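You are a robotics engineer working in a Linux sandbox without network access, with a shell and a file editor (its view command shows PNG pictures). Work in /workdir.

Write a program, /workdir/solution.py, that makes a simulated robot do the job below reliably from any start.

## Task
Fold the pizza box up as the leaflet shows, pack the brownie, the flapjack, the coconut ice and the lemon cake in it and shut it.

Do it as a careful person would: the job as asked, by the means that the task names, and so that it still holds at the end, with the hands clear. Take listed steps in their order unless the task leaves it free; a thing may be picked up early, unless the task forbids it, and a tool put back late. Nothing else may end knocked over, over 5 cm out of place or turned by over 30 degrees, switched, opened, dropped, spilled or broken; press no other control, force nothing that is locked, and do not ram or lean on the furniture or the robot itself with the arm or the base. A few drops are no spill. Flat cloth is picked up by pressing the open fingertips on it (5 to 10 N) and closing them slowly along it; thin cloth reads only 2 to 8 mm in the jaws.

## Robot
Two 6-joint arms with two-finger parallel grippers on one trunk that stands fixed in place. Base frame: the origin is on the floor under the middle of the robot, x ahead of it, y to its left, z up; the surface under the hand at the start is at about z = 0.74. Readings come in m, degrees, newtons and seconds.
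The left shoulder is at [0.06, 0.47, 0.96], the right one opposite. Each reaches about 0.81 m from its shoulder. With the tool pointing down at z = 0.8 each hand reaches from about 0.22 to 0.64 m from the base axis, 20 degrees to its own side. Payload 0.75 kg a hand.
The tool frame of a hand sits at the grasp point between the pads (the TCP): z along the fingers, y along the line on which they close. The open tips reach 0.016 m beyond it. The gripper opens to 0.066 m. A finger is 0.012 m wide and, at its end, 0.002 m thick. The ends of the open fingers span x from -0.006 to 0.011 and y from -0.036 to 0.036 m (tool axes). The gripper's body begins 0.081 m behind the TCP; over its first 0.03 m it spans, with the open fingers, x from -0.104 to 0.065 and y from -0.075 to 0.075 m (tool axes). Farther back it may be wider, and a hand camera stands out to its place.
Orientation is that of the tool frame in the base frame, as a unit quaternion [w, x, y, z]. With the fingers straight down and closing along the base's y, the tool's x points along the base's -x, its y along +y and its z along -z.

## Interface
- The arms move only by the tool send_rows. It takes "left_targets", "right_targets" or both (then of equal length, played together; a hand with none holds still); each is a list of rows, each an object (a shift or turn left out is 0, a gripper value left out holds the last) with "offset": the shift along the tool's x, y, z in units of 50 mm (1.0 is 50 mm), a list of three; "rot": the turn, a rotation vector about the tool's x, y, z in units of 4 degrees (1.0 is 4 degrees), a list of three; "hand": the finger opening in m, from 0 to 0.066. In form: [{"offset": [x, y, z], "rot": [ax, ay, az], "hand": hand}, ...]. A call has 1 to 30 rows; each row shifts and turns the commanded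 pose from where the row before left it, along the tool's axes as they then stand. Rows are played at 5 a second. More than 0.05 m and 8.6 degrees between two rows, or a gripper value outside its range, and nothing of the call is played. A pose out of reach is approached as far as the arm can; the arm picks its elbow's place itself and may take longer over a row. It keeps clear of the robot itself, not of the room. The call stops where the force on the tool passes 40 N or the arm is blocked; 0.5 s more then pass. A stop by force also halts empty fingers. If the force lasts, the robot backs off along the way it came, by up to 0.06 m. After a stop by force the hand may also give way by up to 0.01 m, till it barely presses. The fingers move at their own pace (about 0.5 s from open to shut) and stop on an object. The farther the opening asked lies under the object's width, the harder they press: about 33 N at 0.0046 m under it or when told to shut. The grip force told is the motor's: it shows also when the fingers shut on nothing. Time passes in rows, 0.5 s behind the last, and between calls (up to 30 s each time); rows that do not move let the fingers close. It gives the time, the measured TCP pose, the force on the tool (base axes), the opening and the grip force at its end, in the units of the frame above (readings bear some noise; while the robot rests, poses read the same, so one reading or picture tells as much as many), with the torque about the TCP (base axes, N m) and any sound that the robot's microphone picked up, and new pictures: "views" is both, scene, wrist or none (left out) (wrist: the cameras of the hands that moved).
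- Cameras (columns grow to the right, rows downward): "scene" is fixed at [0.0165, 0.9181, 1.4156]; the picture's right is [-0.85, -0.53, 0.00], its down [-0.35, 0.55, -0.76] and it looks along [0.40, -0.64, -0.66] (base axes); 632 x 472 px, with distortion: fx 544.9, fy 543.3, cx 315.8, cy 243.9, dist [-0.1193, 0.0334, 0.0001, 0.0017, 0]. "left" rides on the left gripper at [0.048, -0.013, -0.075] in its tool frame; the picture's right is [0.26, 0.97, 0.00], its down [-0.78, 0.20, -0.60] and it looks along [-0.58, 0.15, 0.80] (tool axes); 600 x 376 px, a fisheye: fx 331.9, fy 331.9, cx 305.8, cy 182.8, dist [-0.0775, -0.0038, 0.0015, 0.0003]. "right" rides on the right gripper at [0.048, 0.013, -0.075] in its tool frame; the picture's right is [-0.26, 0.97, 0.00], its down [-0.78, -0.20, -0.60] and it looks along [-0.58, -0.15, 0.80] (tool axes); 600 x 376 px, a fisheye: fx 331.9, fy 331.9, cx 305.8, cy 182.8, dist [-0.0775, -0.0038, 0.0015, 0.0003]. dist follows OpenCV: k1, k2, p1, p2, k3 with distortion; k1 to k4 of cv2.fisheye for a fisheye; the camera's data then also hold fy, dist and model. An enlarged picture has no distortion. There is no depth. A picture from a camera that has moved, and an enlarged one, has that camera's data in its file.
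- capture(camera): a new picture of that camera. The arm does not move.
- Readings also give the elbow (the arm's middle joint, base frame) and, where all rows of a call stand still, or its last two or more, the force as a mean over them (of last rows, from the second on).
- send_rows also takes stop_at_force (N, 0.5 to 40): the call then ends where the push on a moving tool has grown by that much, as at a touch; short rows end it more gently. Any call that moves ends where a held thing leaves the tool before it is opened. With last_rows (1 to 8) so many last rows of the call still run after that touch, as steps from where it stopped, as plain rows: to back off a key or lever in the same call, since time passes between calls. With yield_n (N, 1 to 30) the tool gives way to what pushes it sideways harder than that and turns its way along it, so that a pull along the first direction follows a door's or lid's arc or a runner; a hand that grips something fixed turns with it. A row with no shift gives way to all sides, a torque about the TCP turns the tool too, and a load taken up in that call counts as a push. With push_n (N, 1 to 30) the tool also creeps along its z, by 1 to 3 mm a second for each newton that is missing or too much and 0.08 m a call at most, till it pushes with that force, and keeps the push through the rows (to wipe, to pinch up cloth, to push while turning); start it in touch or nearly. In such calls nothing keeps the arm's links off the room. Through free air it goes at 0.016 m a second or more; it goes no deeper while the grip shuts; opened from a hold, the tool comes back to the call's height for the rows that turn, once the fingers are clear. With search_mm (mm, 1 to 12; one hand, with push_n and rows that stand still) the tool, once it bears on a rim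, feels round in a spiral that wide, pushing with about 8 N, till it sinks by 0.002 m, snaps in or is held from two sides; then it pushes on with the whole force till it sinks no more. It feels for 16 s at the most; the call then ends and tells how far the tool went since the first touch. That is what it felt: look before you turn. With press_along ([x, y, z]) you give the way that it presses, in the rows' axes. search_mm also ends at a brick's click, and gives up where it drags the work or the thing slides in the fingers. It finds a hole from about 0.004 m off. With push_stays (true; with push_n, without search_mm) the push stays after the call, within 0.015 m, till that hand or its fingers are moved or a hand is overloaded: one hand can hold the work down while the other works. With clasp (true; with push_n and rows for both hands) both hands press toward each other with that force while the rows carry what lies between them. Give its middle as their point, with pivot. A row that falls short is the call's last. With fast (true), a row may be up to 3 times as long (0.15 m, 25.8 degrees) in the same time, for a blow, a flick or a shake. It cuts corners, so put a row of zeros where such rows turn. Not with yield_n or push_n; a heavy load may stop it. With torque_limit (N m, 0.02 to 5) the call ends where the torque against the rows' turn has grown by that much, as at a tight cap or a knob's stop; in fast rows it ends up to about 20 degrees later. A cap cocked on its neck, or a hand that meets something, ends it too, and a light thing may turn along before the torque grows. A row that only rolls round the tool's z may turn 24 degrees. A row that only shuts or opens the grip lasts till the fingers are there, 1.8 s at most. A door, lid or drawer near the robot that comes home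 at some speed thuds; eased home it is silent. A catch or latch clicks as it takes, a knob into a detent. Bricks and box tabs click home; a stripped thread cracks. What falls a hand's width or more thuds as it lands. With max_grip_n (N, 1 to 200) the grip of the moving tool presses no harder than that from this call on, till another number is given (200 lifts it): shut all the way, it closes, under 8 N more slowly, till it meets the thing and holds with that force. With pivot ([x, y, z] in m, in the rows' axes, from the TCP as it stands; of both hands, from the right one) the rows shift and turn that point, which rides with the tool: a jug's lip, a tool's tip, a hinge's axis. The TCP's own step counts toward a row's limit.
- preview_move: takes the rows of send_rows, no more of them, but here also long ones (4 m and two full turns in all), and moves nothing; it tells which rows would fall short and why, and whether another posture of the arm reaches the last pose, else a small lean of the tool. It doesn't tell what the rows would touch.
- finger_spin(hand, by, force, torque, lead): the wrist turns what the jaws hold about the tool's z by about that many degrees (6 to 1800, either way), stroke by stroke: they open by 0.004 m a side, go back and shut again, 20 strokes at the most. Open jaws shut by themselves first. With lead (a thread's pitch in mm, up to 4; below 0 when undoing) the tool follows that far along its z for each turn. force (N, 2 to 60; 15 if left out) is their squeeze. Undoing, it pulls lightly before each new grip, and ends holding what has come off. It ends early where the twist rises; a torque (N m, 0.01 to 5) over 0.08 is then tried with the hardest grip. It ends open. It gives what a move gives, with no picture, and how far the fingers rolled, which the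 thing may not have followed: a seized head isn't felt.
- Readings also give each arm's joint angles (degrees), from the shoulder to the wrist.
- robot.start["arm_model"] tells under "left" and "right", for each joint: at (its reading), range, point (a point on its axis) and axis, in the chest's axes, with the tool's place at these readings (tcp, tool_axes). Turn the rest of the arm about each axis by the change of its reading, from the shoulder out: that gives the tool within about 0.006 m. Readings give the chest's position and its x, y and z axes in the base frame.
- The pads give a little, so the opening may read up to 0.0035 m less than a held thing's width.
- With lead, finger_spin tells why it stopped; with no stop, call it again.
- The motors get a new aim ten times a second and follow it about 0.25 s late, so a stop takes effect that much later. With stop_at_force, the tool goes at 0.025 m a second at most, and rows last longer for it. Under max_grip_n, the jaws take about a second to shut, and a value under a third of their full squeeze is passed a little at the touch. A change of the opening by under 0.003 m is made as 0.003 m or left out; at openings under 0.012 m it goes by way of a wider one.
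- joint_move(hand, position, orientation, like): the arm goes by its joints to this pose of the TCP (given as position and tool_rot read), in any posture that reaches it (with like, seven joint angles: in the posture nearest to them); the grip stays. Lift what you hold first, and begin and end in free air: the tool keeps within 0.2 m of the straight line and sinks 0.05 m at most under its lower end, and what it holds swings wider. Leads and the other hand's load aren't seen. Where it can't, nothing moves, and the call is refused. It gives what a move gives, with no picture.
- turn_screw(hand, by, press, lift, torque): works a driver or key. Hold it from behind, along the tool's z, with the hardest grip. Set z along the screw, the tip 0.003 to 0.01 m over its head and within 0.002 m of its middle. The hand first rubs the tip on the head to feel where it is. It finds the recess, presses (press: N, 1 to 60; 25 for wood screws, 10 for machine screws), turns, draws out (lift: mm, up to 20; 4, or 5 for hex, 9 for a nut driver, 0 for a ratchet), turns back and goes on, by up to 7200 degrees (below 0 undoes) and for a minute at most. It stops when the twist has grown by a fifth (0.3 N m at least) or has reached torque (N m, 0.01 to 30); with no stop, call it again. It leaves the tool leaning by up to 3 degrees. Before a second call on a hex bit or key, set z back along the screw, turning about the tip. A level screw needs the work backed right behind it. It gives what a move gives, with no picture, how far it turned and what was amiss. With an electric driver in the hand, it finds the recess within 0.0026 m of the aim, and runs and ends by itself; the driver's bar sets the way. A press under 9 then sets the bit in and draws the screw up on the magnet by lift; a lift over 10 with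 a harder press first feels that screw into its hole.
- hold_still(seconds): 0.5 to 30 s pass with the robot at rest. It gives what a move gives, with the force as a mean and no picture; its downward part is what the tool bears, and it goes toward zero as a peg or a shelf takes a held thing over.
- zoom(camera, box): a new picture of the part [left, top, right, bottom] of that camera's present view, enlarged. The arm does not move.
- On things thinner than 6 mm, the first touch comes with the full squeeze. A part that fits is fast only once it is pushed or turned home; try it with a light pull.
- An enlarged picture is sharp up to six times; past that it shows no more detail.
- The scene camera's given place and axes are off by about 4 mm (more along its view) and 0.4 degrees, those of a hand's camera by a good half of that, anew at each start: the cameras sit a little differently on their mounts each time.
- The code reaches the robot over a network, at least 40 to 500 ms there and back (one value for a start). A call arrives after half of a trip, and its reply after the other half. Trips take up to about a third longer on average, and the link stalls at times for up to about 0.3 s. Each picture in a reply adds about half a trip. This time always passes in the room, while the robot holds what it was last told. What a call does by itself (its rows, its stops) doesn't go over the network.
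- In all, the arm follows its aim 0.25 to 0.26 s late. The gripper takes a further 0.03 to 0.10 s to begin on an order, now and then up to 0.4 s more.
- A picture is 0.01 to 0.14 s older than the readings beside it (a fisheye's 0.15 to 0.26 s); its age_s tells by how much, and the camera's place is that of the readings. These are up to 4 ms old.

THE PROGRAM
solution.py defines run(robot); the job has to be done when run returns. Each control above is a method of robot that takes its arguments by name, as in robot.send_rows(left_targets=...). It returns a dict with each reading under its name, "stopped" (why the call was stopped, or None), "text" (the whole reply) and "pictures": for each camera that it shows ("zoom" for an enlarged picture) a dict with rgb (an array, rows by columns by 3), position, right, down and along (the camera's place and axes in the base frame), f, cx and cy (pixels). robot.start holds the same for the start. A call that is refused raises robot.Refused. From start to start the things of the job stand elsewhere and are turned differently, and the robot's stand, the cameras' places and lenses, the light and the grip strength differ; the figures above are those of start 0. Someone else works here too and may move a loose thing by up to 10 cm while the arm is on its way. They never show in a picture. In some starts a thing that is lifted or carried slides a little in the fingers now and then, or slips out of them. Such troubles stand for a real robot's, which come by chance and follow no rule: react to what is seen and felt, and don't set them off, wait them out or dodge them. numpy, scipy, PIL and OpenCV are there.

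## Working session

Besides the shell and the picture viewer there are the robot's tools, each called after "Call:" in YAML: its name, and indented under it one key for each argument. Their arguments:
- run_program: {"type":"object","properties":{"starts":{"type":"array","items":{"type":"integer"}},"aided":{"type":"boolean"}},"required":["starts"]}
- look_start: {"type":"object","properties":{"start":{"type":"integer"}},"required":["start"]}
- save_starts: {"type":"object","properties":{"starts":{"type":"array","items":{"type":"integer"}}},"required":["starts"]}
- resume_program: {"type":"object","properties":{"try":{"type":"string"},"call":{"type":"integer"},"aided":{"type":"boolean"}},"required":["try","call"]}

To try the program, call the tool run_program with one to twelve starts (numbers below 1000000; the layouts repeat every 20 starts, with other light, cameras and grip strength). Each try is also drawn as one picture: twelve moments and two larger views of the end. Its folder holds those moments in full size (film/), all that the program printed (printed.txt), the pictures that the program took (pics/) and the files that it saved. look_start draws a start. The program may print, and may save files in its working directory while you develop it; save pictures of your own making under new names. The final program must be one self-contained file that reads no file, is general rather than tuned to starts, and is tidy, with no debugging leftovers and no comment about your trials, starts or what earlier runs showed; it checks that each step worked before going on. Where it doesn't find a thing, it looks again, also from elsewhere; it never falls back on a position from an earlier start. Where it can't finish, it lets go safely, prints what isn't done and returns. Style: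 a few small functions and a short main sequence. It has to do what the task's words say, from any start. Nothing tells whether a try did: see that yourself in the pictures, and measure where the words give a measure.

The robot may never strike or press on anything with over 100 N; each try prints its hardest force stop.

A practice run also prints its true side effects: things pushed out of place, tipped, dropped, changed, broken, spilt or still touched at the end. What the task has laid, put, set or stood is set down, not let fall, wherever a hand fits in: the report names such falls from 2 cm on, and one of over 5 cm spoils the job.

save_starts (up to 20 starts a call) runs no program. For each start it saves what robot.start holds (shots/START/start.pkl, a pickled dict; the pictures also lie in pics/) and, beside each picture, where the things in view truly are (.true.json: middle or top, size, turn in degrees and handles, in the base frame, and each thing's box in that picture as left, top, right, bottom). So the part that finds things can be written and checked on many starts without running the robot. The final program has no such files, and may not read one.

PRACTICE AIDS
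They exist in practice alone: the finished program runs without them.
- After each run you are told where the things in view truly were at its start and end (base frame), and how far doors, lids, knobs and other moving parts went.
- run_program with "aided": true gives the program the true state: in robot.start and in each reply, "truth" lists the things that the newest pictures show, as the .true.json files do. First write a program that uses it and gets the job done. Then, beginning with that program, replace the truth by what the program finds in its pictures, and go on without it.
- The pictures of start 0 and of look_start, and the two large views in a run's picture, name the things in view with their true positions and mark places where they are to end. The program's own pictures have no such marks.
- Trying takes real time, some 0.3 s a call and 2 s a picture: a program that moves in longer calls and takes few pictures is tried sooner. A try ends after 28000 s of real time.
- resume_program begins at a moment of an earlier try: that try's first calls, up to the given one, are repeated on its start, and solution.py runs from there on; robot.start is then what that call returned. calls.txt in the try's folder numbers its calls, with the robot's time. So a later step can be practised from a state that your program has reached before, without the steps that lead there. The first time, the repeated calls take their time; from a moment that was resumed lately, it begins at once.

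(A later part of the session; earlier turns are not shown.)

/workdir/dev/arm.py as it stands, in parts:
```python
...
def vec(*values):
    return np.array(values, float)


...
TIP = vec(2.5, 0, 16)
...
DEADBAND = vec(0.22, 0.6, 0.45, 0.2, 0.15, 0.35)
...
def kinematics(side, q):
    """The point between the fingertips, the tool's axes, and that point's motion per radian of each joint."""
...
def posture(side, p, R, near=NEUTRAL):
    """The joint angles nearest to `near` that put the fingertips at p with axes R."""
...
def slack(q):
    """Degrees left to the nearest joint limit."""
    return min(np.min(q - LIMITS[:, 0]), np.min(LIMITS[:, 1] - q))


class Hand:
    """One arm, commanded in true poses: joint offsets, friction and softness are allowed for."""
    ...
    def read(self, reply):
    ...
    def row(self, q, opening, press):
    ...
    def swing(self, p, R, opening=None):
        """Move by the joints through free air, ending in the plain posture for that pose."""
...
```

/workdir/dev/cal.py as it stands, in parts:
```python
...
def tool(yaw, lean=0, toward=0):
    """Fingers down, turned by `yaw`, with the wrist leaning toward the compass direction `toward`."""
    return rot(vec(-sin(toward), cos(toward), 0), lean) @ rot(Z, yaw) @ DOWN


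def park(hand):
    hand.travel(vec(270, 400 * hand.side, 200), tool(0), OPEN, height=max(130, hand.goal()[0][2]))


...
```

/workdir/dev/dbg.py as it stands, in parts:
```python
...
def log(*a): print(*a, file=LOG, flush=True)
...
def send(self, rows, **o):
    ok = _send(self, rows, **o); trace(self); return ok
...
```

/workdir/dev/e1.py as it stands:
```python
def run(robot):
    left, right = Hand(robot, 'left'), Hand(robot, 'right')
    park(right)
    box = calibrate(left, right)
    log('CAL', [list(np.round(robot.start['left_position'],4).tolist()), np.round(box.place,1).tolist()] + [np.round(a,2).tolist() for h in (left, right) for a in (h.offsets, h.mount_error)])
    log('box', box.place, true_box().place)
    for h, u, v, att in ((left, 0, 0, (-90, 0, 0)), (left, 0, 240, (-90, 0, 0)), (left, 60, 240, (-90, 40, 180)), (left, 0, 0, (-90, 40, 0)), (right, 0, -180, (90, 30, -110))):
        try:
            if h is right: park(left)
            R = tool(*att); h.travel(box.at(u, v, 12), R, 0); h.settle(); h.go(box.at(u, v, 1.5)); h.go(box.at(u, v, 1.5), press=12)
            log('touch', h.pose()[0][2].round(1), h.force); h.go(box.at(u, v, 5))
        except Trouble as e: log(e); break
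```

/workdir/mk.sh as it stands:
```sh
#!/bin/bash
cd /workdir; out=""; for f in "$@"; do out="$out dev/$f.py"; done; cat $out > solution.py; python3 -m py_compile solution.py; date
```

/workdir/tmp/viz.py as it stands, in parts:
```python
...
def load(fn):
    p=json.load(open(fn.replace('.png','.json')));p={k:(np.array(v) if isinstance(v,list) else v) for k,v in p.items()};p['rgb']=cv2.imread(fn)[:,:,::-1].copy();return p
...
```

View /workdir/start0/pics/000_scene.png

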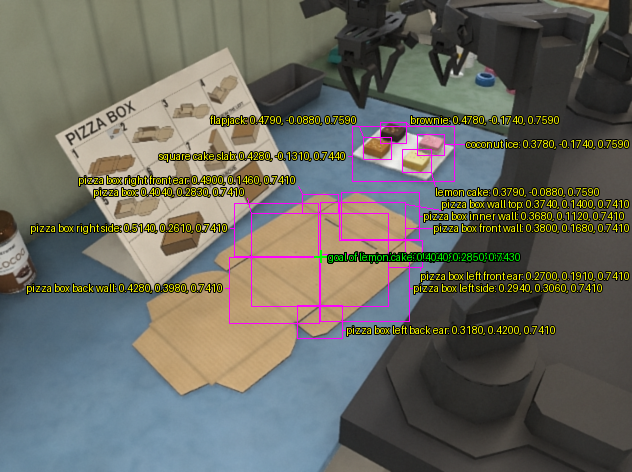

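```bash
cd /workdir && cat dev/old/e1.py dev/old/e2.py; ls runs/015_start18 runs/015_start18/pics runs/004_start18/pics runs/003_start0/pics runs/002_start4/pics; cat tmp/viz.py
```

```text
def run(robot):
    L=Hand(robot,'left');L.offsets=np.array([1,.3,-.2,-2.8,-.2,-.4])
    L.reply=robot.start
    def frame(u,v,ang):
        c,B=true_box(L.reply);E=B@rot(Z,ang)
        return c+B@np.array([u,v,0])*MM,E
    def pose(F,lean,gap,d,z,flip=-90):
        O,E=F
        R=E@rot(Y,lean)@rot(Z,flip)@DOWN;y=E@rot(Y,lean)@X
        return O+E@np.array([d,0,z+2*max(0,np.sin(np.radians(lean)))])*MM-y*gap*MM/2,R
    w=51.5
    ang=lambda:truth(L.reply)['left side']['now']
    for d,z,grip,l0 in ((12,-3,20,-3),(12,-4,30,-3)):
        F=frame(-86.5,0,0)
        log('---',d,z,grip)
        L.go(*pose(F,l0,66,d-3,40),opening=OPEN,max_grip_n=200)
        L.go(*pose(F,l0,66,d-3,5))
        L.go(*pose(F,l0,66,d-1,z))
        L.go(*pose(F,l0,w+d-4,d-4,z),opening=0.044,max_grip_n=grip)
        L.play([pose(F,lean,50,2,z-1)+(None,) for lean in (5,13,21,29,37,45)],turn=8.1,views='wrist')
        L.go(*pose(F,45,50,2,8))
        L.go(*pose(F,45,66,8,8),opening=OPEN)
        if ang()>10: break
        L.go(*pose(F,0,66,d,40))
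    for k in range(3):
        log('--- stage')
        F=frame(-86.5,0,0);g=w*np.cos(np.radians(ang()+10))
        L.go(*pose(F,-10,66,8,25))
        L.go(*pose(F,-10,g+14,6,25),opening=(g+14)*MM)
        L.go(*pose(F,-10,g+14,5,-2))
        L.go(*pose(F,-10,g,2,-2),opening=(g-8)*MM,max_grip_n=20)
        g=L.gap*1000
        L.go(*pose(F,-10,g,2,-2),opening=0,max_grip_n=20)
        g=L.gap*1000
        if g<20: break
        for lean in (10,30,45): L.go(*pose(F,lean,g,2,-2))
        if L.gap<0.02: break
        L.go(*pose(F,45,g,2,8))
        L.go(*pose(F,45,66,8,8),opening=OPEN)
    for top in (0,20,45):
        log('--- top',top)
        F=frame(-86.5,0,0)
        L.go(*pose(F,top,4,2,2),opening=0,views='wrist')
        L.go(*pose(F,top,66,4,8),opening=OPEN)
        L.go(*pose(F,0,66,6,8))
        F=frame(-86.5,0,0)
        L.play([pose(F,0,g,4,0)+(g*MM,) for g in (66,56,46,36,26,16)])
    L.go(*pose(F,0,66,6,8),opening=OPEN)
    L.go(*pose(F,0,66,10,70),views='both')
def run(robot):
    L=Hand(robot,'left');L.offsets=np.array([1,.3,-.2,-2.8,-.2,-.4])
    L.reply=robot.start
    def frame(u,v,ang):
        c,B=true_box(L.reply);E=B@rot(Z,ang)
        return c+B@np.array([u,v,0])*MM,E
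    def pose(F,lean,gap,d,z,flip=-90):
        O,E=F
        R=E@rot(Y,lean)@rot(Z,flip)@DOWN;y=E@rot(Y,lean)@X
        return O+E@np.array([d,0,z+2*max(0,np.sin(np.radians(lean)))])*MM-y*gap*MM/2,R
    w=51.5
    ang=lambda:truth(L.reply)['left side']['now']

    reset(L)
    F=frame(-86.5,0,0);d=36
    L.go(*pose(F,0,66,d,70),opening=OPEN,max_grip_n=200);L.settle()
    L.go(*pose(F,0,66,d,10));d=40
    L.go(*pose(F,0,66,d,-3))
    for lean,g in ((15,60),(30,54),(45,44),(45,36),(45,28),(45,22),(45,16),(45,12)):
        L.go(*pose(F,lean,g,d,-3-lean/15),opening=g*MM,**({'views':'wrist'} if g in(12,) else {}))
    L.go(*pose(F,45,40,d,-3),opening=.04)
    L.go(*pose(F,20,66,d,-3),opening=OPEN)
    L.go(*pose(F,0,66,d,-3),opening=OPEN)
    for lean,g in ((15,60),(30,54),(45,44),(45,28),(45,16),(45,12)):
        L.go(*pose(F,lean,g,d,-3-lean/15),opening=g*MM)
    robot.hold_still(seconds=30);L.go(*L.goal())
    L.go(*pose(F,45,40,d,-3),opening=.04)
    L.go(*pose(F,20,66,d,-3),opening=OPEN)
    L.go(*pose(F,0,66,d,-3),opening=OPEN)
    L.go(*pose(F,0,66,d,70),opening=OPEN)
    robot.hold_still(seconds=30);L.go(*L.goal())
runs/002_start4/pics:
000_left.json
000_left.png
000_right.json
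000_right.png
000_scene.json
000_scene.png
001_zoom.json
001_zoom.png
002_zoom.json
002_zoom.png
003_zoom.json
003_zoom.png
004_zoom.json
004_zoom.png
005_zoom.json
005_zoom.png
006_zoom.json
006_zoom.png
007_zoom.json
007_zoom.png
008_zoom.json
008_zoom.png
009_zoom.json
009_zoom.png
010_zoom.json
010_zoom.png
011_zoom.json
011_zoom.png

runs/003_start0/pics:
000_left.json
000_left.png
000_right.json
000_right.png
000_scene.json
000_scene.png
001_zoom.json
001_zoom.png
002_zoom.json
002_zoom.png
003_zoom.json
003_zoom.png
004_zoom.json
004_zoom.png
005_zoom.json
005_zoom.png
006_zoom.json
006_zoom.png
007_zoom.json
007_zoom.png
008_zoom.json
008_zoom.png
009_zoom.json
009_zoom.png
010_zoom.json
010_zoom.png
011_zoom.json
011_zoom.png
012_zoom.json
012_zoom.png
013_zoom.json
013_zoom.png
014_zoom.json
014_zoom.png
015_zoom.json
015_zoom.png
016_zoom.json
016_zoom.png
017_zoom.json
017_zoom.png
018_zoom.json
018_zoom.png
019_zoom.json
019_zoom.png
020_zoom.json
020_zoom.png
021_zoom.json
021_zoom.png
022_zoom.json
022_zoom.png
023_zoom.json
023_zoom.png
024_zoom.json
024_zoom.png
025_zoom.json
025_zoom.png

runs/004_start18/pics:
000_left.json
000_left.png
000_right.json
000_right.png
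000_scene.json
000_scene.png
001_left.json
001_left.png
001_scene.json
001_scene.png
004_left.json
004_left.png
004_scene.json
004_scene.png
024_left.json
024_left.png
024_scene.json
024_scene.png

runs/015_start18:
calls.txt
film
film.png
log.txt
pics
printed.txt
rec.pkl
solution.py

runs/015_start18/pics:
060_left.json
060_left.png
060_scene.json
060_scene.png
076_left.json
076_left.png
import numpy as np,cv2,json,glob
HALF=[(0,-198),(30,-198),(32,-201),(64,-201),(66,-198),(82,-198),(84.5,-149.3),(84.5,-142.6),(88.5,-142.6),(88.5,-97),(86.5,-91.6),(86.5,-88.3),(90,-88.3),(90,-147.5),(126,-147.5),(136.5,-127),(136.5,-88.3),(138,-88.3),(138,88.3),(136.5,88.3),(136.5,127),(126,147.5),(90,147.5),(90,88.3),(87,88.3),(87,143),(83,143),(83,150),(91,151.5),(99,156),(108,166),(117,179),(126,196),(126,293),(83,309),(83,316),(78,316),(66.5,358.5),(0,358.5)]
OUT=np.array(HALF+[(-u,v) for u,v in HALF[::-1]])/1000
def project(p,P):
    d=np.asarray(P)-p['position'];x=d@np.array(p['right']);y=d@np.array(p['down']);z=d@np.array(p['along'])
    k=p.get('dist');m=p.get('model')
    if m=='fisheye':
        r=np.hypot(x,y)+1e-12;t=np.arctan2(r,z);t2=t*t;s=t*(1+t2*(k[0]+t2*(k[1]+t2*(k[2]+t2*k[3]))))/r;a,b=x*s,y*s
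    else:
        a,b=x/z,y/z
        if m=='radial':
            r2=a*a+b*b;s=1+r2*(k[0]+r2*(k[1]+r2*k[4]))
            a,b=a*s+2*k[2]*a*b+k[3]*(r2+2*a*a),b*s+k[2]*(r2+2*b*b)+2*k[3]*a*b
    return np.stack([a*p['f']+p['cx'],b*p.get('fy',p['f'])+p['cy']],-1)
def load(fn):
    p=json.load(open(fn.replace('.png','.json')));p={k:(np.array(v) if isinstance(v,list) else v) for k,v in p.items()};p['rgb']=cv2.imread(fn)[:,:,::-1].copy();return p
def dense(poly,step=0.003):
    out=[]
    for a,b in zip(poly[:-1],poly[1:]):
        n=max(1,int(np.linalg.norm(b-a)/step));out+=[a+(b-a)*i/n for i in range(n)]
    return np.array(out)
def world(uv,c,yaw,z=0.743):
    a=np.radians(yaw);return np.stack([c[0]+np.cos(a)*uv[:,0]-np.sin(a)*uv[:,1],c[1]+np.sin(a)*uv[:,0]+np.cos(a)*uv[:,1],np.full(len(uv),z)],-1)
def overlay(p,P,col=(0,0,255),im=None):
    im=p['rgb'][:,:,::-1].copy() if im is None else im
    for x,y in project(p,P):
        if 0<=x<im.shape[1] and 0<=y<im.shape[0]: im[int(y+.5)%im.shape[0],int(x+.5)%im.shape[1]]=col
    return im
def sheet(ims,cols=3,fn='tmp/a.png',size=None):
    h=max(i.shape[0] for i in ims);w=max(i.shape[1] for i in ims)
    if size: w,h=size;ims=[cv2.resize(i,None,fx=min(w/i.shape[1],h/i.shape[0]),fy=min(w/i.shape[1],h/i.shape[0]),interpolation=cv2.INTER_AREA) for i in ims]
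    rows=(len(ims)+cols-1)//cols;S=np.zeros((rows*h,cols*w,3),'u1')
    for k,i in enumerate(ims): i=i[:h,:w];S[k//cols*h:k//cols*h+i.shape[0],k%cols*w:k%cols*w+i.shape[1]]=i
    cv2.imwrite(fn,S)
```

View /workdir/tmp/mosaic.png

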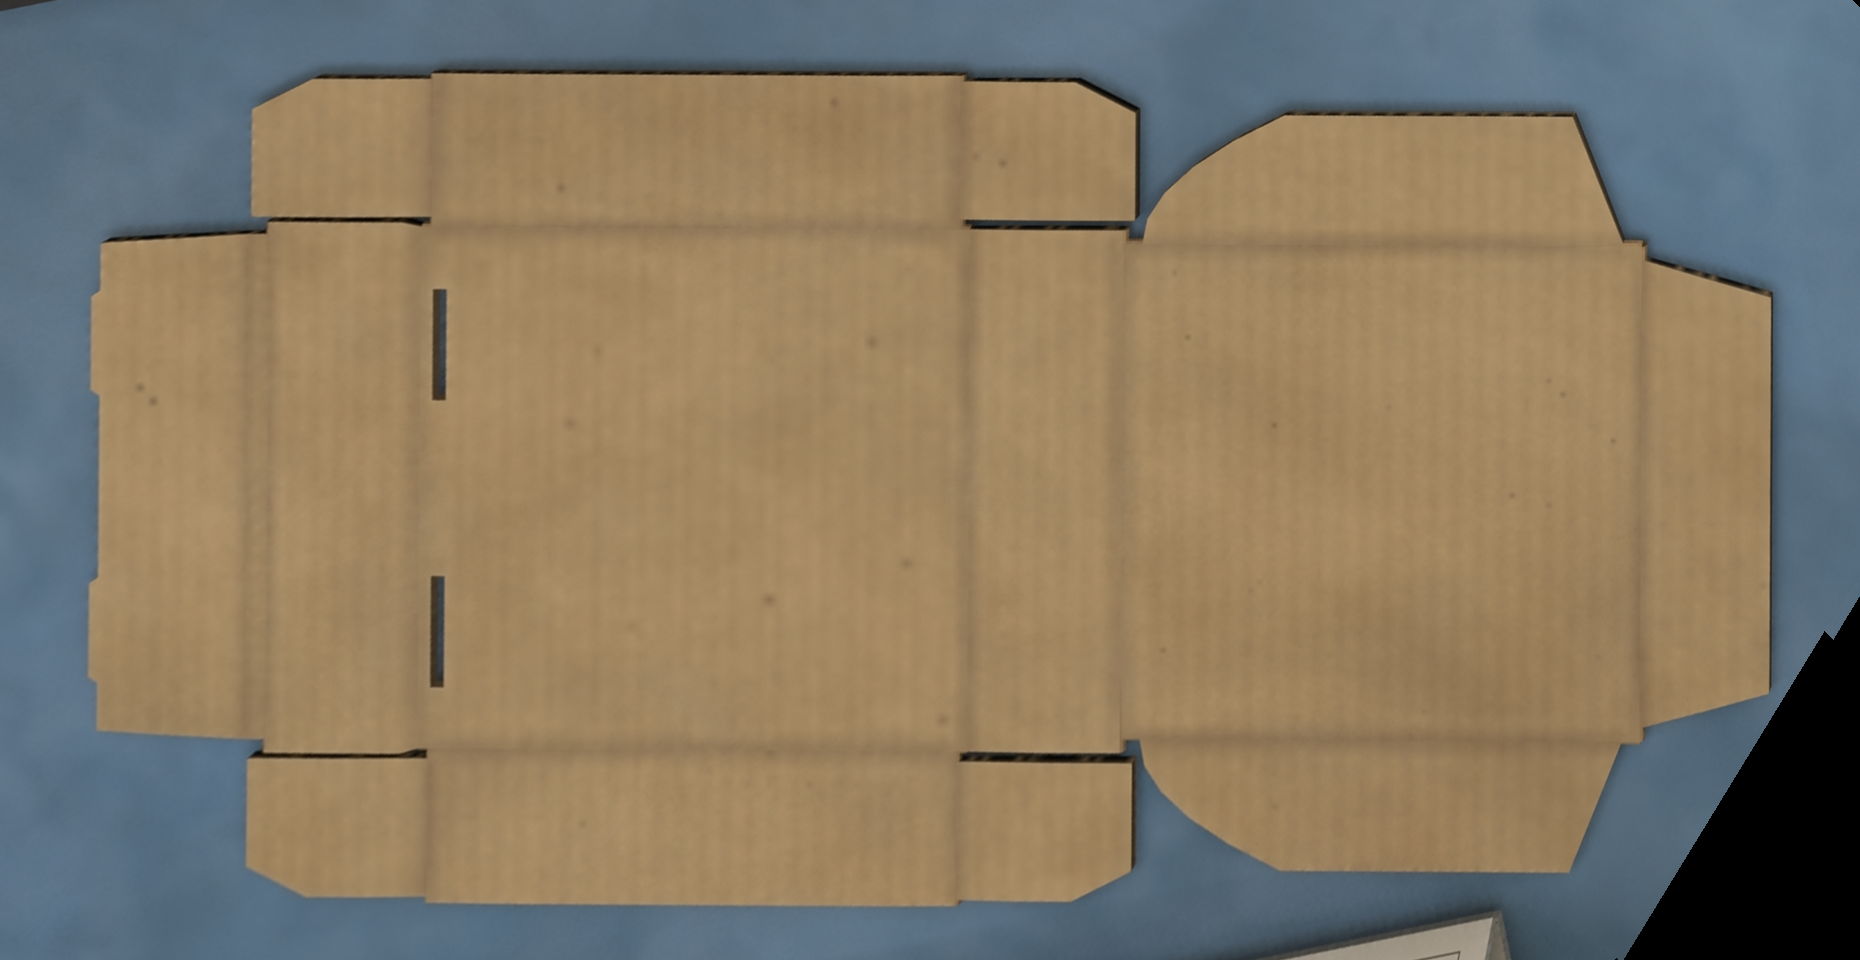

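```bash
cd /workdir && cat runs/015_start18/log.txt; cat runs/016_start18/log.txt | tail -40 | cut -c1-200; cat shots/0/pics/000_scene.true.json | head -c 3000
```

```text
l 62.9 aim [274 180  66] e [-0.5  0.4 -1.7] F [ 0 -1  1] g65.5/0 L=67 R=1 lw=1 box 390,178,1 y0 
l 63.7 aim [306 178  70] e [-4.   6.8 -9. ] F [-2  2  0] g65.5/0 L=67 R=1 lw=1 box 390,178,1 y0 
l 64.5 aim [307 178  70] e [-2.4  5.2 -7.4] F [-1  2  0] g65.5/0 L=67 R=1 lw=1 box 390,178,1 y0 
l 65.3 aim [307 178  70] e [ 0.3  2.6 -5.6] F [ 0  0 -1] g65.5/0 L=67 R=1 box 390,178,1 y0 
l 66.4 aim [307 178  10] e [-0.2  1.5  2. ] F [0 0 1] g65.5/0 L=67 R=1 box 390,178,1 y0 
l 67.2 aim [310 178  -3] e [-0.2 -1.6  6.1] F [-4  5 13] g64.8/0 L=67 R=1 box 392,175,0 y1 
l 68.4 aim [315 178   4] e [-0.1 -1.9  6.2] F [-5  6 16] g58.4/0 L=75 R=1 box 392,174,0 y1 
l 69.6 aim [320 178   9] e [-0.6 -2.2  6.9] F [-4  5 13] g52.5/0 L=93 R=1 box 392,174,0 y1 
l 70.8 aim [328 178  11] e [-3.6 -2.9  7.7] F [-8  5 14] g42.3/0 L=109 R=1 box 393,174,0 y1 
l 72.1 aim [331 178   8] e [-4.7 -3.9  7.9] F [-8  4 13] g34.7/0 L=117 R=1 box 394,174,0 y1 
l 73.3 aim [334 178   5] e [-4.4 -4.3  7.8] F [-9  4 15] g26.6/0 L=125 R=1 box 396,173,0 y1 
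l 74.7 aim [336 178   3] e [-5.6 -4.3  7.8] F [-8  4 14] g20.6/0 L=131 R=1 lf=-1 lb=-1 box 396,173,0 y1 
l 76.0 aim [338 178   1] e [-5.7 -5.2  8.2] F [-8  4 14] g15.7/0 L=136 R=1 lf=-3 lb=-3 box 400,172,0 y1 
l 76.8 aim [339 178   0] e [-5.6 -6.1  9.9] F [-8  4 16] g12.6/8 L=138 R=1 lf=-5 lb=-5 box 402,171,0 y0 
l 78.1 aim [329 178  13] e [ 2.1 -7.2  5. ] F [ 4 -3  5] g39.5/0 L=108 R=1 lf=-1 lb=-1 box 404,171,0 y0 
l 79.5 aim [312 178   9] e [ 3.2 -5.7  5.4] F [ 3 -4  3] g65.5/0 L=77 R=1 lf=-1 lb=-1 box 405,172,0 y0 
l 80.7 aim [310 178  -3] e [ 3.  -5.9  5.9] F [ 2 -3  5] g65.5/0 L=77 R=1 lf=-1 lb=-1 lw=1 box 405,173,0 y0 
l 81.9 aim [315 178   4] e [-0.4 -4.5  6.4] F [-5  3 12] g59.2/0 L=77 R=1 lf=-1 lb=-1 box 403,173,0 y0 
l 83.1 aim [320 178   9] e [-1.1 -4.8  6.9] F [-5  3 12] g52.8/0 L=80 R=1 lf=-1 lb=-1 box 402,173,0 y0 
l 84.2 aim [328 178  11] e [-4.2 -5.1  7.5] F [-8  4 14] g41.6/0 L=100 R=1 lf=-1 lb=-1 box 403,172,0 y0 
l 85.5 aim [334 178   5] e [-3.7 -4.6  7.8] F [-7  3 13] g26.2/0 L=119 R=1 lf=-1 lb=-1 box 403,172,0 y0 
l 86.8 aim [338 178   1] e [-5.3 -4.4  8.2] F [-9  5 14] g15.4/0 L=131 R=1 lf=-1 lb=-1 box 404,172,0 y0 
l 88.2 aim [339 178   0] e [-5.9 -4.9  8.9] F [-8  4 15] g11.5/6 L=138 R=1 lf=-3 lb=-3 box 404,172,0 y0 
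l 119.5 aim [339 178   0] e [-3.3 -5.6  8.5] F [-5  2 15] g11.5/6 L=138 R=1 lf=-7 lb=-7 box 406,171,0 y0 
l 120.8 aim [329 178  13] e [ 1.1 -4.6  5.3] F [ 4 -2  5] g39.5/0 L=105 R=1 box 406,172,0 y0 
l 122.2 aim [312 178   9] e [ 4.4 -5.8  5.3] F [ 4 -3  3] g65.5/0 L=83 R=1 box 409,171,0 y0 
l 123.4 aim [310 178  -3] e [ 4.3 -6.1  6.1] F [ 1 -1  4] g65.5/0 L=83 R=1 lw=1 box 409,171,0 y0 
l 124.4 aim [310 178  70] e [ 0.4 -0.3  0.4] F [ 0 -1 -1] g65.5/0 L=83 R=1 lw=1 box 409,171,0 y-1 
l 155.7 aim [310 178  70] e [ 1.9 -3.6  5.2] F [ 1 -1 -1] g65.5/0 L=83 R=1 lw=1 box 409,171,0 y-1 
r56 @300,22,130 e1,-3,-9 F2,3,-0 g66.1/0 
r60 @330,42,130 e1,-3,-8 F2,3,-1 g66.1/0 
r70 @380,-27,150 e2,-2,-6 F-2,-4,0 g66.1/0 
r75 @260,-28,140 e2,-1,-4 F-3,-4,1 g66.1/0 
r79 @270,-400,200 e1,1,-0 F2,2,-0 g66.1/0 
[np.int64(221), np.int64(129), np.int64(132), np.int64(33), np.int64(119), np.int64(137), np.int64(113), np.int64(107), np.int64(109), np.int64(245), np.int64(116), np.int64(156), np.int64(73), np.int
CAL [[0.2821, 0.0636, 1.0442], [393.3, 191.8, 2.5], [0.91, 0.27, -0.37, -2.7, -0.08, -0.32], [4.97, 2.1, -0.04, -0.24, -0.14, -0.03], [0.65, 0.85, -0.99, -1.52, -0.12, -2.21], [0.74, -1.04, 0.15, -0.1
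box [393.3 191.8   2.5] [392. 191.   3.]
l82 @393,192,110 e-4,-1,-1 F-2,3,0 g0.0/20 
l84 @393,192,12 e-3,-2,1 F1,-0,2 g0.0/20 
l85 @393,192,12 e-3,0,-2 F-1,1,0 g0.0/20 
l85 @393,192,12 e-3,1,-2 F-1,1,0 g0.0/20 
l86 @393,192,12 e-1,0,-3 F-0,-0,-0 g0.0/20 
l87 @393,192,2 e-1,-0,2 F-3,2,5 g0.0/20 
l88 @393,192,2 e-0,-0,2 F-2,3,18 g0.0/20 
touch 3.5 [-2.4  2.6 17.7]
l88 @393,192,5 e1,-2,0 F-0,-1,-2 g0.0/21 
l90 @393,192,110 e3,-1,1 F-1,1,-2 g0.0/20 
l92 @383,432,110 e-2,-4,-1 F3,-2,-1 g0.0/20 
l94 @383,432,12 e-5,-5,-2 F1,-0,0 g0.0/20 
l94 @383,432,12 e-7,-2,-4 F-3,1,-0 g0.0/20 
l95 @383,432,12 e-4,-1,-3 F-1,1,1 g0.0/20 
l96 @383,432,12 e-2,-0,-3 F-2,-0,-1 g0.0/20 
l97 @383,432,2 e0,-0,1 F-2,0,2 g0.0/20 
l98 @383,432,1 e1,-0,1 F-2,1,16 g0.0/21 
touch 2.7 [-2.5  0.8 15.6]
l98 @383,432,5 e6,-1,3 F-0,-1,-2 g0.0/20 
l100 @383,432,110 e6,3,3 F-1,-1,-2 g0.0/21 
l103 @443,434,110 e-1,-4,-2 F2,0,-1 g0.0/21 
l104 @443,434,12 e-2,-6,-4 F-2,-0,2 g0.0/20 
l105 @443,434,12 e-2,-5,-4 F-1,-0,0 g0.0/21 
l106 @443,434,12 e-2,-1,-4 F-0,0,-2 g0.0/20 
l107 @443,434,12 e1,0,-2 F0,0,-1 g0.0/20 
l108 @443,434,1 e1,-0,4 F-1,-0,2 g0.0/20 
l108 @443,434,2 e-1,0,2 F4,-1,10 g0.0/21 [391,191,3] 
touch 3.2 [ 4.1 -1.  10.3]
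l109 @443,434,5 e2,0,4 F-1,-1,-2 g0.0/21 
l111 @443,434,110 e-1,-1,4 F-1,-1,-1 g0.0/20 
l112 @393,192,110 e59,215,-3 F-2,-0,0 g0.0/20  left hand out of reach, approached as far as the arm can: row 1 (row 1: the arm can't take that pose from this posture; short by 0.006 m and 1.0 degrees)
l114 @393,192,12 e154,213,75 F-2,-0,0 g0.0/21 
{"time_s": 0.0, "things": [{"name": "pizza box", "centre": [0.404, 0.283, 0.741], "size": [0.173, 0.183, 0.003], "yaw": -12.0, "tilt": 0, "foot_top_z": [0.74, 0.743], "box": [251, 213, 388, 306]}, {"name": "brownie", "centre": [0.478, -0.174, 0.759], "size": [0.048, 0.048, 0.022], "yaw": -91.0, "tilt": 0, "foot_top_z": [0.748, 0.769], "box": [380, 122, 406, 143]}, {"name": "pizza box inside", "top": [0.404, 0.285, 0.743], "size": [0.146, 0.146], "yaw": -12.0}, {"name": "flapjack", "centre": [0.479, -0.088, 0.759], "size": [0.048, 0.048, 0.022], "yaw": -89.0, "tilt": 0, "foot_top_z": [0.748, 0.769], "box": [363, 137, 391, 159]}, {"name": "coconut ice", "centre": [0.378, -0.174, 0.759], "size": [0.048, 0.048, 0.022], "yaw": -87.0, "tilt": 0, "foot_top_z": [0.748, 0.769], "box": [417, 134, 444, 155]}, {"name": "lemon cake", "centre": [0.379, -0.088, 0.759], "size": [0.048, 0.048, 0.022], "yaw": -90.0, "tilt": 0, "foot_top_z": [0.748, 0.769], "box": [402, 149, 431, 172]}, {"name": "square cake slab", "centre": [0.428, -0.131, 0.744], "size": [0.165, 0.19, 0.008], "yaw": -90.0, "tilt": 0, "foot_top_z": [0.74, 0.748], "box": [352, 126, 454, 181]}, {"name": "pizza box inner wall", "centre": [0.368, 0.112, 0.741], "handles": [[0.365, 0.096, 0.741]], "moves": "turns", "axis": [-0.98, 0.2, 0.0], "pivot": [0.374, 0.137, 0.741], "now": 0.0, "shut_open": [90.0, 0.0], "box": [341, 192, 419, 239]}, {"name": "pizza box front wall", "centre": [0.38, 0.168, 0.741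], "moves": "turns", "axis": [-0.98, 0.2, 0.0], "pivot": [0.385, 0.194, 0.741], "now": -0.0, "shut_open": [90.0, 0.0], "box": [320, 202, 405, 254]}, {"name": "pizza box wall top", "centre": [0.374, 0.14, 0.741], "moves": "turns", "axis": [-0.98, 0.2, 0.0], "pivot": [0.375, 0.144, 0.741], "now": -0.0, "shut_open": [90.0, 0.0], "box": [339, 202, 405, 240]}, {"name": "pizza box left front ear", "centre": [0.27, 0.191, 0.741], "handles": [[0.276, 0.167, 0.741]], "moves": "turns", "axis": [-0.98, 0.2, 0.0], "pivot": [0.276, 0.22, 0.741], "now": -0.0, "shut_open": [90.0, 0.0], "box": [388, 240, 422, 267]}, {"name": "pizza box left side", "centre": [0.294, 0.306, 0.741], "moves": "turns", "axis": [0.2, 0.98, 0.0], "pivot": [0.319, 0.301, 0.741], "now": 0.0, "shut_open": [90.0, 0.0], "box": [320, 254, 409, 321]}, {"name": "pizza box right front ear", "centre": [0.49, 0.146, 0.741], "handles": [[0.481, 0.124, 0.741]], "moves": "turns", "axis": [-0.98, 0.2, 0.0], "pivot": [0.496, 0.174, 0.741], "now": -0.0, "shut_open": [90.0, 0.0], "box": [302, 194, 338, 213]}, {"name": "pizza box right side", "centre": [0.514, 0.261, 0.741], "moves": "turns", "axis": [-0.2, -0.98, 0.0], "pivot": [0.489, 0.266, 0.741], "now": 0.0, "shut_open": [90.0, 0.0], "box": [234, 203, 318, 256]}, {"name": "pizza box back wall", "centre": [0.428, 0.398, 0.741], "moves": "turns", "axis": [0.98, -0.2, 0.0], "pivot": [0.422, 0.373, 0.741], "now": -0.0, "shut_open": [90.0, 0.0], "box": [229, 257, 319, 323]}, {"name": "pizza box left back ear", "ce
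```

```bash
cd /workdir && ls runs/016_start18 | head -40; head -c 1200 runs/016_start18/calls.txt; python3 -c "
import pickle
r=pickle.load(open('runs/016_start18/rec.pkl','rb'))
print(type(r), len(r))
print(r.keys() if isinstance(r,dict) else r[1])
" | cut -c1-1500; python3 -c "
import pickle
s=pickle.load(open('/workdir/shots/3/start.pkl','rb'))
print(s.keys()); print(s['arm_model']['left'])
for i in range(20):
    s=pickle.load(open(f'/workdir/shots/{i}/start.pkl','rb'));print(s['arm_model']['left']['joints'][1]['point'] if 'joints' in s['arm_model']['left'] else '', s['chest position'],end=' ')
" | cut -c1-2500
```

```text
calls.txt
film
film.png
log.txt
pics
printed.txt
solution.py
view001.pkl
view002.pkl
view003.pkl
view004.pkl
view005.pkl
view006.pkl
view007.pkl
view008.pkl
view009.pkl
view010.pkl
view011.pkl
view012.pkl
view013.pkl
view014.pkl
view015.pkl
view016.pkl
1 1.4 s send_rows
2 2.6 s send_rows
3 4.4 s send_rows
4 5.2 s send_rows
5 5.2 s capture
6 8.3 s send_rows
7 9.1 s send_rows
8 9.2 s capture
9 12.7 s send_rows
10 13.5 s send_rows
11 13.6 s capture
12 15.8 s send_rows
13 16.6 s send_rows
14 16.7 s capture
15 19.5 s send_rows
16 20.3 s send_rows
17 20.4 s capture
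18 24.5 s send_rows
19 25.3 s send_rows
20 25.4 s capture
21 29.5 s send_rows
22 30.3 s send_rows
23 30.4 s capture
24 34.1 s send_rows
25 34.9 s send_rows
26 35.0 s capture
27 37.1 s send_rows
28 37.9 s send_rows
29 38.0 s capture
30 41.9 s send_rows
31 42.7 s send_rows
32 42.8 s capture
33 44.7 s send_rows
34 47.9 s send_rows
35 48.7 s send_rows
36 48.8 s capture
37 51.1 s send_rows
38 51.8 s send_rows
39 51.9 s capture
40 56.0 s send_rows
41 56.8 s send_rows
42 56.8 s capture
43 60.5 s send_rows
44 61.3 s send_rows
45 61.4 s capture
46 68.5 s send_rows
47 69.9 s send_rows
48 70.7 s send_rows
49 70.8 s capture
50 74.7 s send_rows
51 75.5 s send_rows
52 75.5 s capture
53 79.2 s send_rows
54 82.5 s send_rows
55 83.8 s send_rows
56 84.6 s send_rows
57 85.4 s send_rows
58 86.2 s send_rows
59 87.0 s send_rows
60 87.8 s send_rows
61 88.5 s send_rows
62 89.9 s send_rows
63 92.2 sdict_keys(['stopped', 'text', 't', 'left_position', 'left_tool_rot', 'left_ft_force', 'left_moment', 'left_opening', 'left_gripper_force', 'left_joint angles', 'left_elbow', 'right_position', 'right_tool_rot', 'right_ft_force', 'right_moment', 'right_opening', 'right_gripper_force', 'right_joint angles', 'right_elbow', 'chest position', 'chest axes', 'pictures', 'arm_model'])
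{'at': [51.12, 12.69, 0.0, 75.14, 0.01, 93.5, 50.91], 'range': [[-175.0, 175.0], [-104.0, 70.0], [0.0, 0.0], [2.0, 178.0], [-175.0, 175.0], [-105.0, 126.0], [-175.0, 175.0]], 'point': [[0.06, 0.47, -0.048], [0.06, 0.47, 0.0], [0.06, 0.47, 0.0], [0.1378, 0.3735, 0.2796], [0.2633, 0.2179, 0.2872], [0.326, 0.1401, 0.291], [0.3245, 0.142, 0.1862]], 'axis': [[0.0, 0.0, -1.0], [0.7784, 0.6277, 0.0], [0.0, 0.0, 0.0], [0.7784, 0.6277, 0.0], [-0.6273, 0.7779, -0.0379], [0.7784, 0.6277, -0.0002], [0.0147, -0.0179, 0.9997]], 'slides': [False, False, False, False, False, False, False], 'tcp': [0.3232, 0.1437, 0.0913], 'tool_axes': [[-0.9999, 0.0027, 0.0139], [0.0029, 0.9998, 0.0179], [-0.0139, 0.0179, -0.9997]]}
 [0.0, 0.0, 0.9599]  [0.0, -0.0, 0.96]  [-0.0002, -0.0, 0.9602]  [0.0, 0.0001, 0.96]  [-0.0002, 0.0001, 0.9599]  [0.0001, 0.0001, 0.9601]  [-0.0002, -0.0001, 0.9601]  [-0.0, 0.0, 0.9601]  [0.0001, 0.0, 0.96]  [0.0, 0.0, 0.96]  [-0.0001, 0.0002, 0.96]  [-0.0, 0.0, 0.9601]  [0.0001, -0.0, 0.9597]  [0.0, -0.0001, 0.9601]  [0.0001, 0.0, 0.96]  [0.0, 0.0001, 0.96]  [-0.0001, 0.0001, 0.9601]  [-0.0, -0.0001, 0.9599]  [0.0001, -0.0001, 0.96]  [-0.0, -0.0001, 0.96] Traceback (most recent call last):
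  File "<string>", line 3, in <module>
    r=pickle.load(open('runs/016_start18/rec.pkl','rb'))
                  ~~~~^^^^^^^^^^^^^^^^^^^^^^^^^^^^^^^^^
FileNotFoundError: [Errno 2] No such file or directory: 'runs/016_start18/rec.pkl'
```

```bash
cd /workdir && cat > dev/e1.py <<'EOF'
def run(robot):
    import os
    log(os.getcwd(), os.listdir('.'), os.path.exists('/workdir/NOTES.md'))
    left, right = Hand(robot, 'left'), Hand(robot, 'right')
    rng = np.random.default_rng(int(robot.start['left_position'][0] * 1e4))
    rec = []
    park(right)
    for h in (left, right):
        for i in range(14):
            while True:
                p = vec(rng.uniform(260, 440), h.side * rng.uniform(20, 480), rng.uniform(130, 200))
                R = tool(rng.choice([0, -90, 90]), rng.uniform(0, 30), rng.uniform(-180, 180))
                q = posture(h.side, p, R)
                if slack(q) > 8 and q[4] > 20: break
            h.swing(p, R); rec.append((h.side, 0, h.aim.copy(), h.sent.copy(), h.q.copy(), h.lead.copy()))
            h.send([h.row(h.aim, None, 0)] * 1); rec.append((h.side, 1, h.aim.copy(), h.sent.copy(), h.q.copy(), h.lead.copy()))
            for k in range(4):
                q = h.aim + rng.choice([-1, 1], 6) * rng.uniform(1.5, 2.5, 6)
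                h.send([h.row((h.aim + q) / 2, None, 0), h.row(q, None, 0)]); rec.append((h.side, 2, h.aim.copy(), h.sent.copy(), h.q.copy(), h.lead.copy()))
        park(h)
    pickle.dump(rec, open('rec.pkl', 'wb'))
EOF
./mk.sh arm see cal dbg e1
```

```text
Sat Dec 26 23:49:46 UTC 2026
```

Call:
run_program:
  starts: [18,8]

```text
start 18: the program ran to its end; ended at 250 s after 174 calls; force stops 0; side effects: none; picture: runs/017_start18/film.png
truly, at the start (base frame, m): pizza box middle [0.392, 0.191, 0.741], turned 3.0 degrees; brownie middle [0.499, -0.299, 0.759], turned -117.0 degrees; pizza box inside top [0.392, 0.192, 0.743], turned 3.0 degrees; flapjack middle [0.537, -0.222, 0.759], turned -115.0 degrees; coconut ice middle [0.409, -0.255, 0.759], turned -113.0 degrees; lemon cake middle [0.448, -0.178, 0.759], turned -116.0 degrees; pizza box left front ear middle [0.285, 0.068, 0.741], turned to -0.0 degrees (shut 90.0, open 0.0); square cake slab middle [0.473, -0.238, 0.744], turned -116.0 degrees; pizza box front wall middle [0.397, 0.074, 0.741], turned to -0.0 degrees (shut 90.0, open 0.0); pizza box wall top middle [0.398, 0.045, 0.741], turned to -0.0 degrees (shut 90.0, open 0.0); pizza box left side middle [0.28, 0.186, 0.741], turned to 0.0 degrees (shut 90.0, open 0.0); pizza box inner wall middle [0.399, 0.016, 0.741], turned to 0.0 degrees (shut 90.0, open 0.0); pizza box right front ear middle [0.509, 0.078, 0.741], turned to -0.0 degrees (shut 90.0, open 0.0); pizza box left back ear middle [0.275, 0.302, 0.741], turned to 0.0 degrees (shut 90.0, open 0.0); pizza box right side middle [0.504, 0.196, 0.741], turned to 0.0 degrees (shut 90.0, open 0.0); pizza box back wall middle [0.386, 0.308, 0.741], turned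 to -0.0 degrees (shut 90.0, open 0.0)
truly, at the end (base frame, m): pizza box middle [0.392, 0.191, 0.741], turned 3.0 degrees; brownie middle [0.499, -0.299, 0.759], turned -117.0 degrees; pizza box inside top [0.392, 0.192, 0.743], turned 3.0 degrees; flapjack middle [0.537, -0.222, 0.759], turned -115.0 degrees; coconut ice middle [0.409, -0.255, 0.759], turned -113.0 degrees; lemon cake middle [0.448, -0.178, 0.759], turned -116.0 degrees; pizza box left lid wing middle [0.279, 0.419, 0.741], turned to 0.0 degrees (shut 90.0, open 0.0); pizza box left back ear middle [0.275, 0.302, 0.741], turned to 0.0 degrees (shut 90.0, open 0.0); pizza box lid middle [0.381, 0.42, 0.741], turned to 0.0 degrees (shut 90.0, open 0.0); pizza box back wall middle [0.386, 0.308, 0.741], turned to -0.0 degrees (shut 90.0, open 0.0); pizza box lid flap middle [0.377, 0.527, 0.741], turned to 0.0 degrees (shut 90.0, open 0.0); pizza box right lid wing middle [0.483, 0.428, 0.741], turned to 0.0 degrees (shut 90.0, open 0.0); pizza box left side middle [0.28, 0.186, 0.741], turned to 0.0 degrees (shut 90.0, open 0.0); pizza box right back ear middle [0.498, 0.312, 0.741], turned to 0.0 degrees (shut 90.0, open 0.0); square cake slab middle [0.473, -0.238, 0.744], turned -116.0 degrees; pizza box right side middle [0.504, 0.196, 0.741], turned to 0.0 degrees (shut 90.0, open 0.0)
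truly, parts that move: pizza box left front ear turns from 90 (shut) to 0 (open) degrees: -0 at the start, -0 to -0 on the way, -0 at the end; pizza box front wall turns from 90 (shut) to 0 (open) degrees: -0 at the start, -0 to -0 on the way, -0 at the end; pizza box wall top turns from 90 (shut) to 0 (open) degrees: -0 at the start, -0 to -0 on the way, -0 at the end; pizza box left side turns from 90 (shut) to 0 (open) degrees: 0 at the start, 0 to 0 on the way, 0 at the end; pizza box inner wall turns from 90 (shut) to 0 (open) degrees: 0 at the start, 0 to 0 on the way, 0 at the end; pizza box right front ear turns from 90 (shut) to 0 (open) degrees: -0 at the start, -0 to -0 on the way, -0 at the end; pizza box left back ear turns from 90 (shut) to 0 (open) degrees: 0 at the start, 0 to 0 on the way, 0 at the end; pizza box right side turns from 90 (shut) to 0 (open) degrees: 0 at the start, 0 to 0 on the way, 0 at the end

start 8: the program ran to its end; ended at 234 s after 172 calls; force stops 0; side effects: none; picture: runs/017_start8/film.png
truly, at the start (base frame, m): pizza box middle [0.421, 0.142, 0.741], turned 13.0 degrees; brownie middle [0.452, -0.242, 0.759], turned 157.0 degrees; pizza box inside top [0.421, 0.144, 0.743], turned 13.0 degrees; flapjack middle [0.531, -0.275, 0.759], turned 158.0 degrees; coconut ice middle [0.49, -0.15, 0.759], turned 161.0 degrees; lemon cake middle [0.57, -0.183, 0.759], turned 157.0 degrees; square cake slab middle [0.511, -0.212, 0.744], turned 157.0 degrees; pizza box left side middle [0.312, 0.116, 0.741], turned to 0.0 degrees (shut 90.0, open 0.0); pizza box left back ear middle [0.286, 0.23, 0.741], turned to 0.0 degrees (shut 90.0, open 0.0); pizza box inner wall middle [0.461, -0.028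, 0.741], turned to 0.0 degrees (shut 90.0, open 0.0); pizza box left front ear middle [0.339, 0.002, 0.741], turned to -0.0 degrees (shut 90.0, open 0.0); pizza box back wall middle [0.395, 0.256, 0.741], turned to -0.0 degrees (shut 90.0, open 0.0); pizza box wall top middle [0.454, 0.0, 0.741], turned to -0.0 degrees (shut 90.0, open 0.0); pizza box front wall middle [0.448, 0.028, 0.741], turned to -0.0 degrees (shut 90.0, open 0.0); pizza box right side middle [0.531, 0.167, 0.741], turned to 0.0 degrees (shut 90.0, open 0.0); pizza box left lid wing middle [0.269, 0.345, 0.741], turned to 0.0 degrees (shut 90.0, open 0.0)
truly, at the end (base frame, m): pizza box middle [0.421, 0.142, 0.741], turned 13.0 degrees; brownie middle [0.452, -0.242, 0.759], turned 157.0 degrees; pizza box inside top [0.421, 0.144, 0.743], turned 13.0 degrees; flapjack middle [0.531, -0.275, 0.759], turned 158.0 degrees; coconut ice middle [0.49, -0.15, 0.759], turned 161.0 degrees; lemon cake middle [0.57, -0.183, 0.759], turned 157.0 degrees; pizza box left lid wing middle [0.269, 0.345, 0.741], turned to 0.0 degrees (shut 90.0, open 0.0); pizza box lid middle [0.369, 0.365, 0.741], turned to 0.0 degrees (shut 90.0, open 0.0); pizza box lid flap middle [0.345, 0.47, 0.741], turned to 0.0 degrees (shut 90.0, open 0.0); pizza box left back ear middle [0.286, 0.23, 0.741], turned to 0.0 degrees (shut 90.0, open 0.0); pizza box back wall middle [0.395, 0.256, 0.741], turned to -0.0 degrees (shut 90.0, open 0.0); pizza box right lid wing middle [0.468, 0.392, 0.741], turned to 0.0 degrees (shut 90.0, open 0.0); pizza box right back ear middle [0.504, 0.281, 0.741], turned to 0.0 degrees (shut 90.0, open 0.0); pizza box left side middle [0.312, 0.116, 0.741], turned to 0.0 degrees (shut 90.0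, open 0.0); square cake slab middle [0.511, -0.212, 0.744], turned 157.0 degrees; pizza box right side middle [0.531, 0.167, 0.741], turned to 0.0 degrees (shut 90.0, open 0.0)
truly, parts that move: pizza box left side turns from 90 (shut) to 0 (open) degrees: 0 at the start, 0 to 0 on the way, 0 at the end; pizza box left back ear turns from 90 (shut) to 0 (open) degrees: 0 at the start, 0 to 0 on the way, 0 at the end; pizza box inner wall turns from 90 (shut) to 0 (open) degrees: 0 at the start, 0 to 0 on the way, 0 at the end; pizza box left front ear turns from 90 (shut) to 0 (open) degrees: -0 at the start, -0 to -0 on the way, -0 at the end; pizza box back wall turns from 90 (shut) to 0 (open) degrees: -0 at the start, -0 to -0 on the way, -0 at the end; pizza box wall top turns from 90 (shut) to 0 (open) degrees: -0 at the start, -0 to -0 on the way, -0 at the end; pizza box front wall turns from 90 (shut) to 0 (open) degrees: -0 at the start, -0 to -0 on the way, -0 at the end; pizza box right side turns from 90 (shut) to 0 (open) degrees: 0 at the start, 0 to 0 on the way, 0 at the end
```

```bash
cd /workdir && head -3 runs/017_start18/log.txt | cut -c1-300; cat > tmp/lib.py <<'EOF'
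import sys,glob,pickle,os
for f in ('arm','see','cal'): exec(open(f'/workdir/dev/{f}.py').read())
np.set_printoptions(suppress=True, linewidth=200, precision=2)
EOF
cat > tmp/t2.py <<'EOF'
exec(open('/workdir/tmp/lib.py').read())
for d in sorted(glob.glob('runs/017*')):
    rec=pickle.load(open(d+'/rec.pkl','rb'))
    for side in (1,-1):
        print(d,side)
        r=[x for x in rec if x[0]==side]
        print(' creep',np.abs([b[4]-a[4] for a,b in zip(r,r[1:]) if b[1]==1]).mean(0))
        for j in range(6):
            A,y=[],[]
            for s,k,aim,sent,q,lead in r:
                if k==0: continue
                if abs(lead[j])<DEADBAND[j]*.99: continue
                p,R,J=kinematics(side,q); w=p-R@(TIP+100*Z)
                # gravity lever (m) of a load 100 mm behind the tips
                e=np.eye(6)[j]*1e-3; p2,R2,_=kinematics(side,q+e); g=((p2-R2@(TIP+100*Z))-w)[2]/np.radians(1e-3)/1000
                A.append([1,np.sign(lead[j]),g,np.sign(lead[j])*abs(g)]); y.append(q[j]-sent[j])
            A,y=np.array(A),np.array(y)
            c=np.linalg.lstsq(A[:,:2],y,rcond=None)[0]; c4=np.linalg.lstsq(A,y,rcond=1e-3)[0]
            print(' ',j,len(y),c,'sd',np.std(y-A[:,:2]@c).round(2),'|',c4,'sd',np.std(y-A@c4).round(2),'g',A[:,2].min().round(2),A[:,2].max().round(2))
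EOF
python3 tmp/t2.py
```

```text
/workdir/runs/017_start18 ['log.txt', '.link', 'solution.py', 'printed.txt', 'pics'] True
r1 @270,-400,266 e1,-0,0 F2,1,0 g66.1/0 
r3 @270,-400,200 e-1,-1,-1 F1,-0,1 g66.1/0 
runs/017_start18 1
 creep [0.04 0.13 0.22 0.15 0.12 0.12]
  0 70 [-0.15 -0.25] sd 0.19 | [-0.15 -0.25  0.   -0.  ] sd 0.19 g -0.0 0.0
  1 70 [ 0.23 -0.55] sd 0.26 | [-0.44 -0.17 -1.76 -1.03] sd 0.2 g -0.55 -0.25
  2 70 [-0.04 -0.43] sd 0.3 | [ 0.36 -0.47  1.51  0.06] sd 0.3 g -0.32 -0.19
  3 70 [ 0.66 -0.18] sd 0.37 | [ 0.64 -0.06 -0.45 -6.93] sd 0.36 g -0.04 0.03
  4 70 [-0.   -0.16] sd 0.29 | [-0.01 -0.22  0.85  3.16] sd 0.29 g -0.03 0.04
  5 70 [-0.44 -0.35] sd 0.34 | [-0.44 -0.35 -0.   -0.  ] sd 0.34 g -0.0 0.0
runs/017_start18 -1
 creep [0.02 0.09 0.14 0.07 0.12 0.11]
  0 70 [-0.02 -0.21] sd 0.12 | [-0.02 -0.21  0.   -0.  ] sd 0.12 g -0.0 0.0
  1 70 [ 0.42 -0.61] sd 0.44 | [-1.22 -0.07 -4.06 -1.39] sd 0.23 g -0.56 -0.19
  2 70 [-0.2  -0.36] sd 0.49 | [ 0.57  0.25  2.91 -2.32] sd 0.48 g -0.32 -0.21
  3 70 [-0.3  -0.16] sd 0.45 | [-0.29 -0.03 -4.74 -4.45] sd 0.43 g -0.04 0.04
  4 70 [ 0.17 -0.14] sd 0.29 | [ 0.18 -0.1  -0.76 -2.65] sd 0.28 g -0.05 0.03
  5 70 [ 0.08 -0.35] sd 0.3 | [ 0.08 -0.35  0.   -0.  ] sd 0.3 g -0.0 0.0
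runs/017_start8 1
 creep [0.03 0.07 0.12 0.19 0.09 0.24]
  0 70 [-0.07 -0.24] sd 0.15 | [-0.07 -0.24 -0.   -0.  ] sd 0.15 g -0.0 0.0
  1 69 [ 0.09 -0.55] sd 0.27 | [-0.46  0.05 -1.68 -1.79] sd 0.19 g -0.5 -0.22
  2 70 [ 0.2  -0.51] sd 0.26 | [-0.2  -0.61 -1.44  0.37] sd 0.26 g -0.33 -0.21
  3 70 [ 0.62 -0.14] sd 0.53 | [ 0.52 -0.17 11.33 -1.13] sd 0.48 g -0.04 0.04
  4 70 [-0.07 -0.12] sd 0.21 | [-0.06 -0.12  2.08 -0.89] sd 0.21 g -0.06 0.05
  5 70 [-0.47 -0.35] sd 0.41 | [-0.47 -0.35 -0.   -0.  ] sd 0.41 g -0.0 0.0
runs/017_start8 -1
 creep [0.05 0.09 0.19 0.13 0.2  0.12]
  0 70 [ 0.01 -0.3 ] sd 0.15 | [ 0.01 -0.3   0.   -0.  ] sd 0.15 g -0.0 0.0
  1 70 [ 0.03 -0.51] sd 0.27 | [-0.85  0.   -2.42 -1.44] sd 0.14 g -0.49 -0.23
  2 70 [ 0.22 -0.4 ] sd 0.2 | [-0.58 -0.28 -2.99 -0.39] sd 0.18 g -0.32 -0.19
  3 70 [-0.07 -0.14] sd 0.47 | [ -0.08  -0.05  14.04 -13.23] sd 0.44 g -0.03 0.03
  4 70 [-0.13 -0.11] sd 0.23 | [-0.14 -0.13  1.76  0.28] sd 0.22 g -0.05 0.05
  5 70 [-0.   -0.38] sd 0.36 | [-0.   -0.38  0.   -0.  ] sd 0.36 g -0.0 0.0
```

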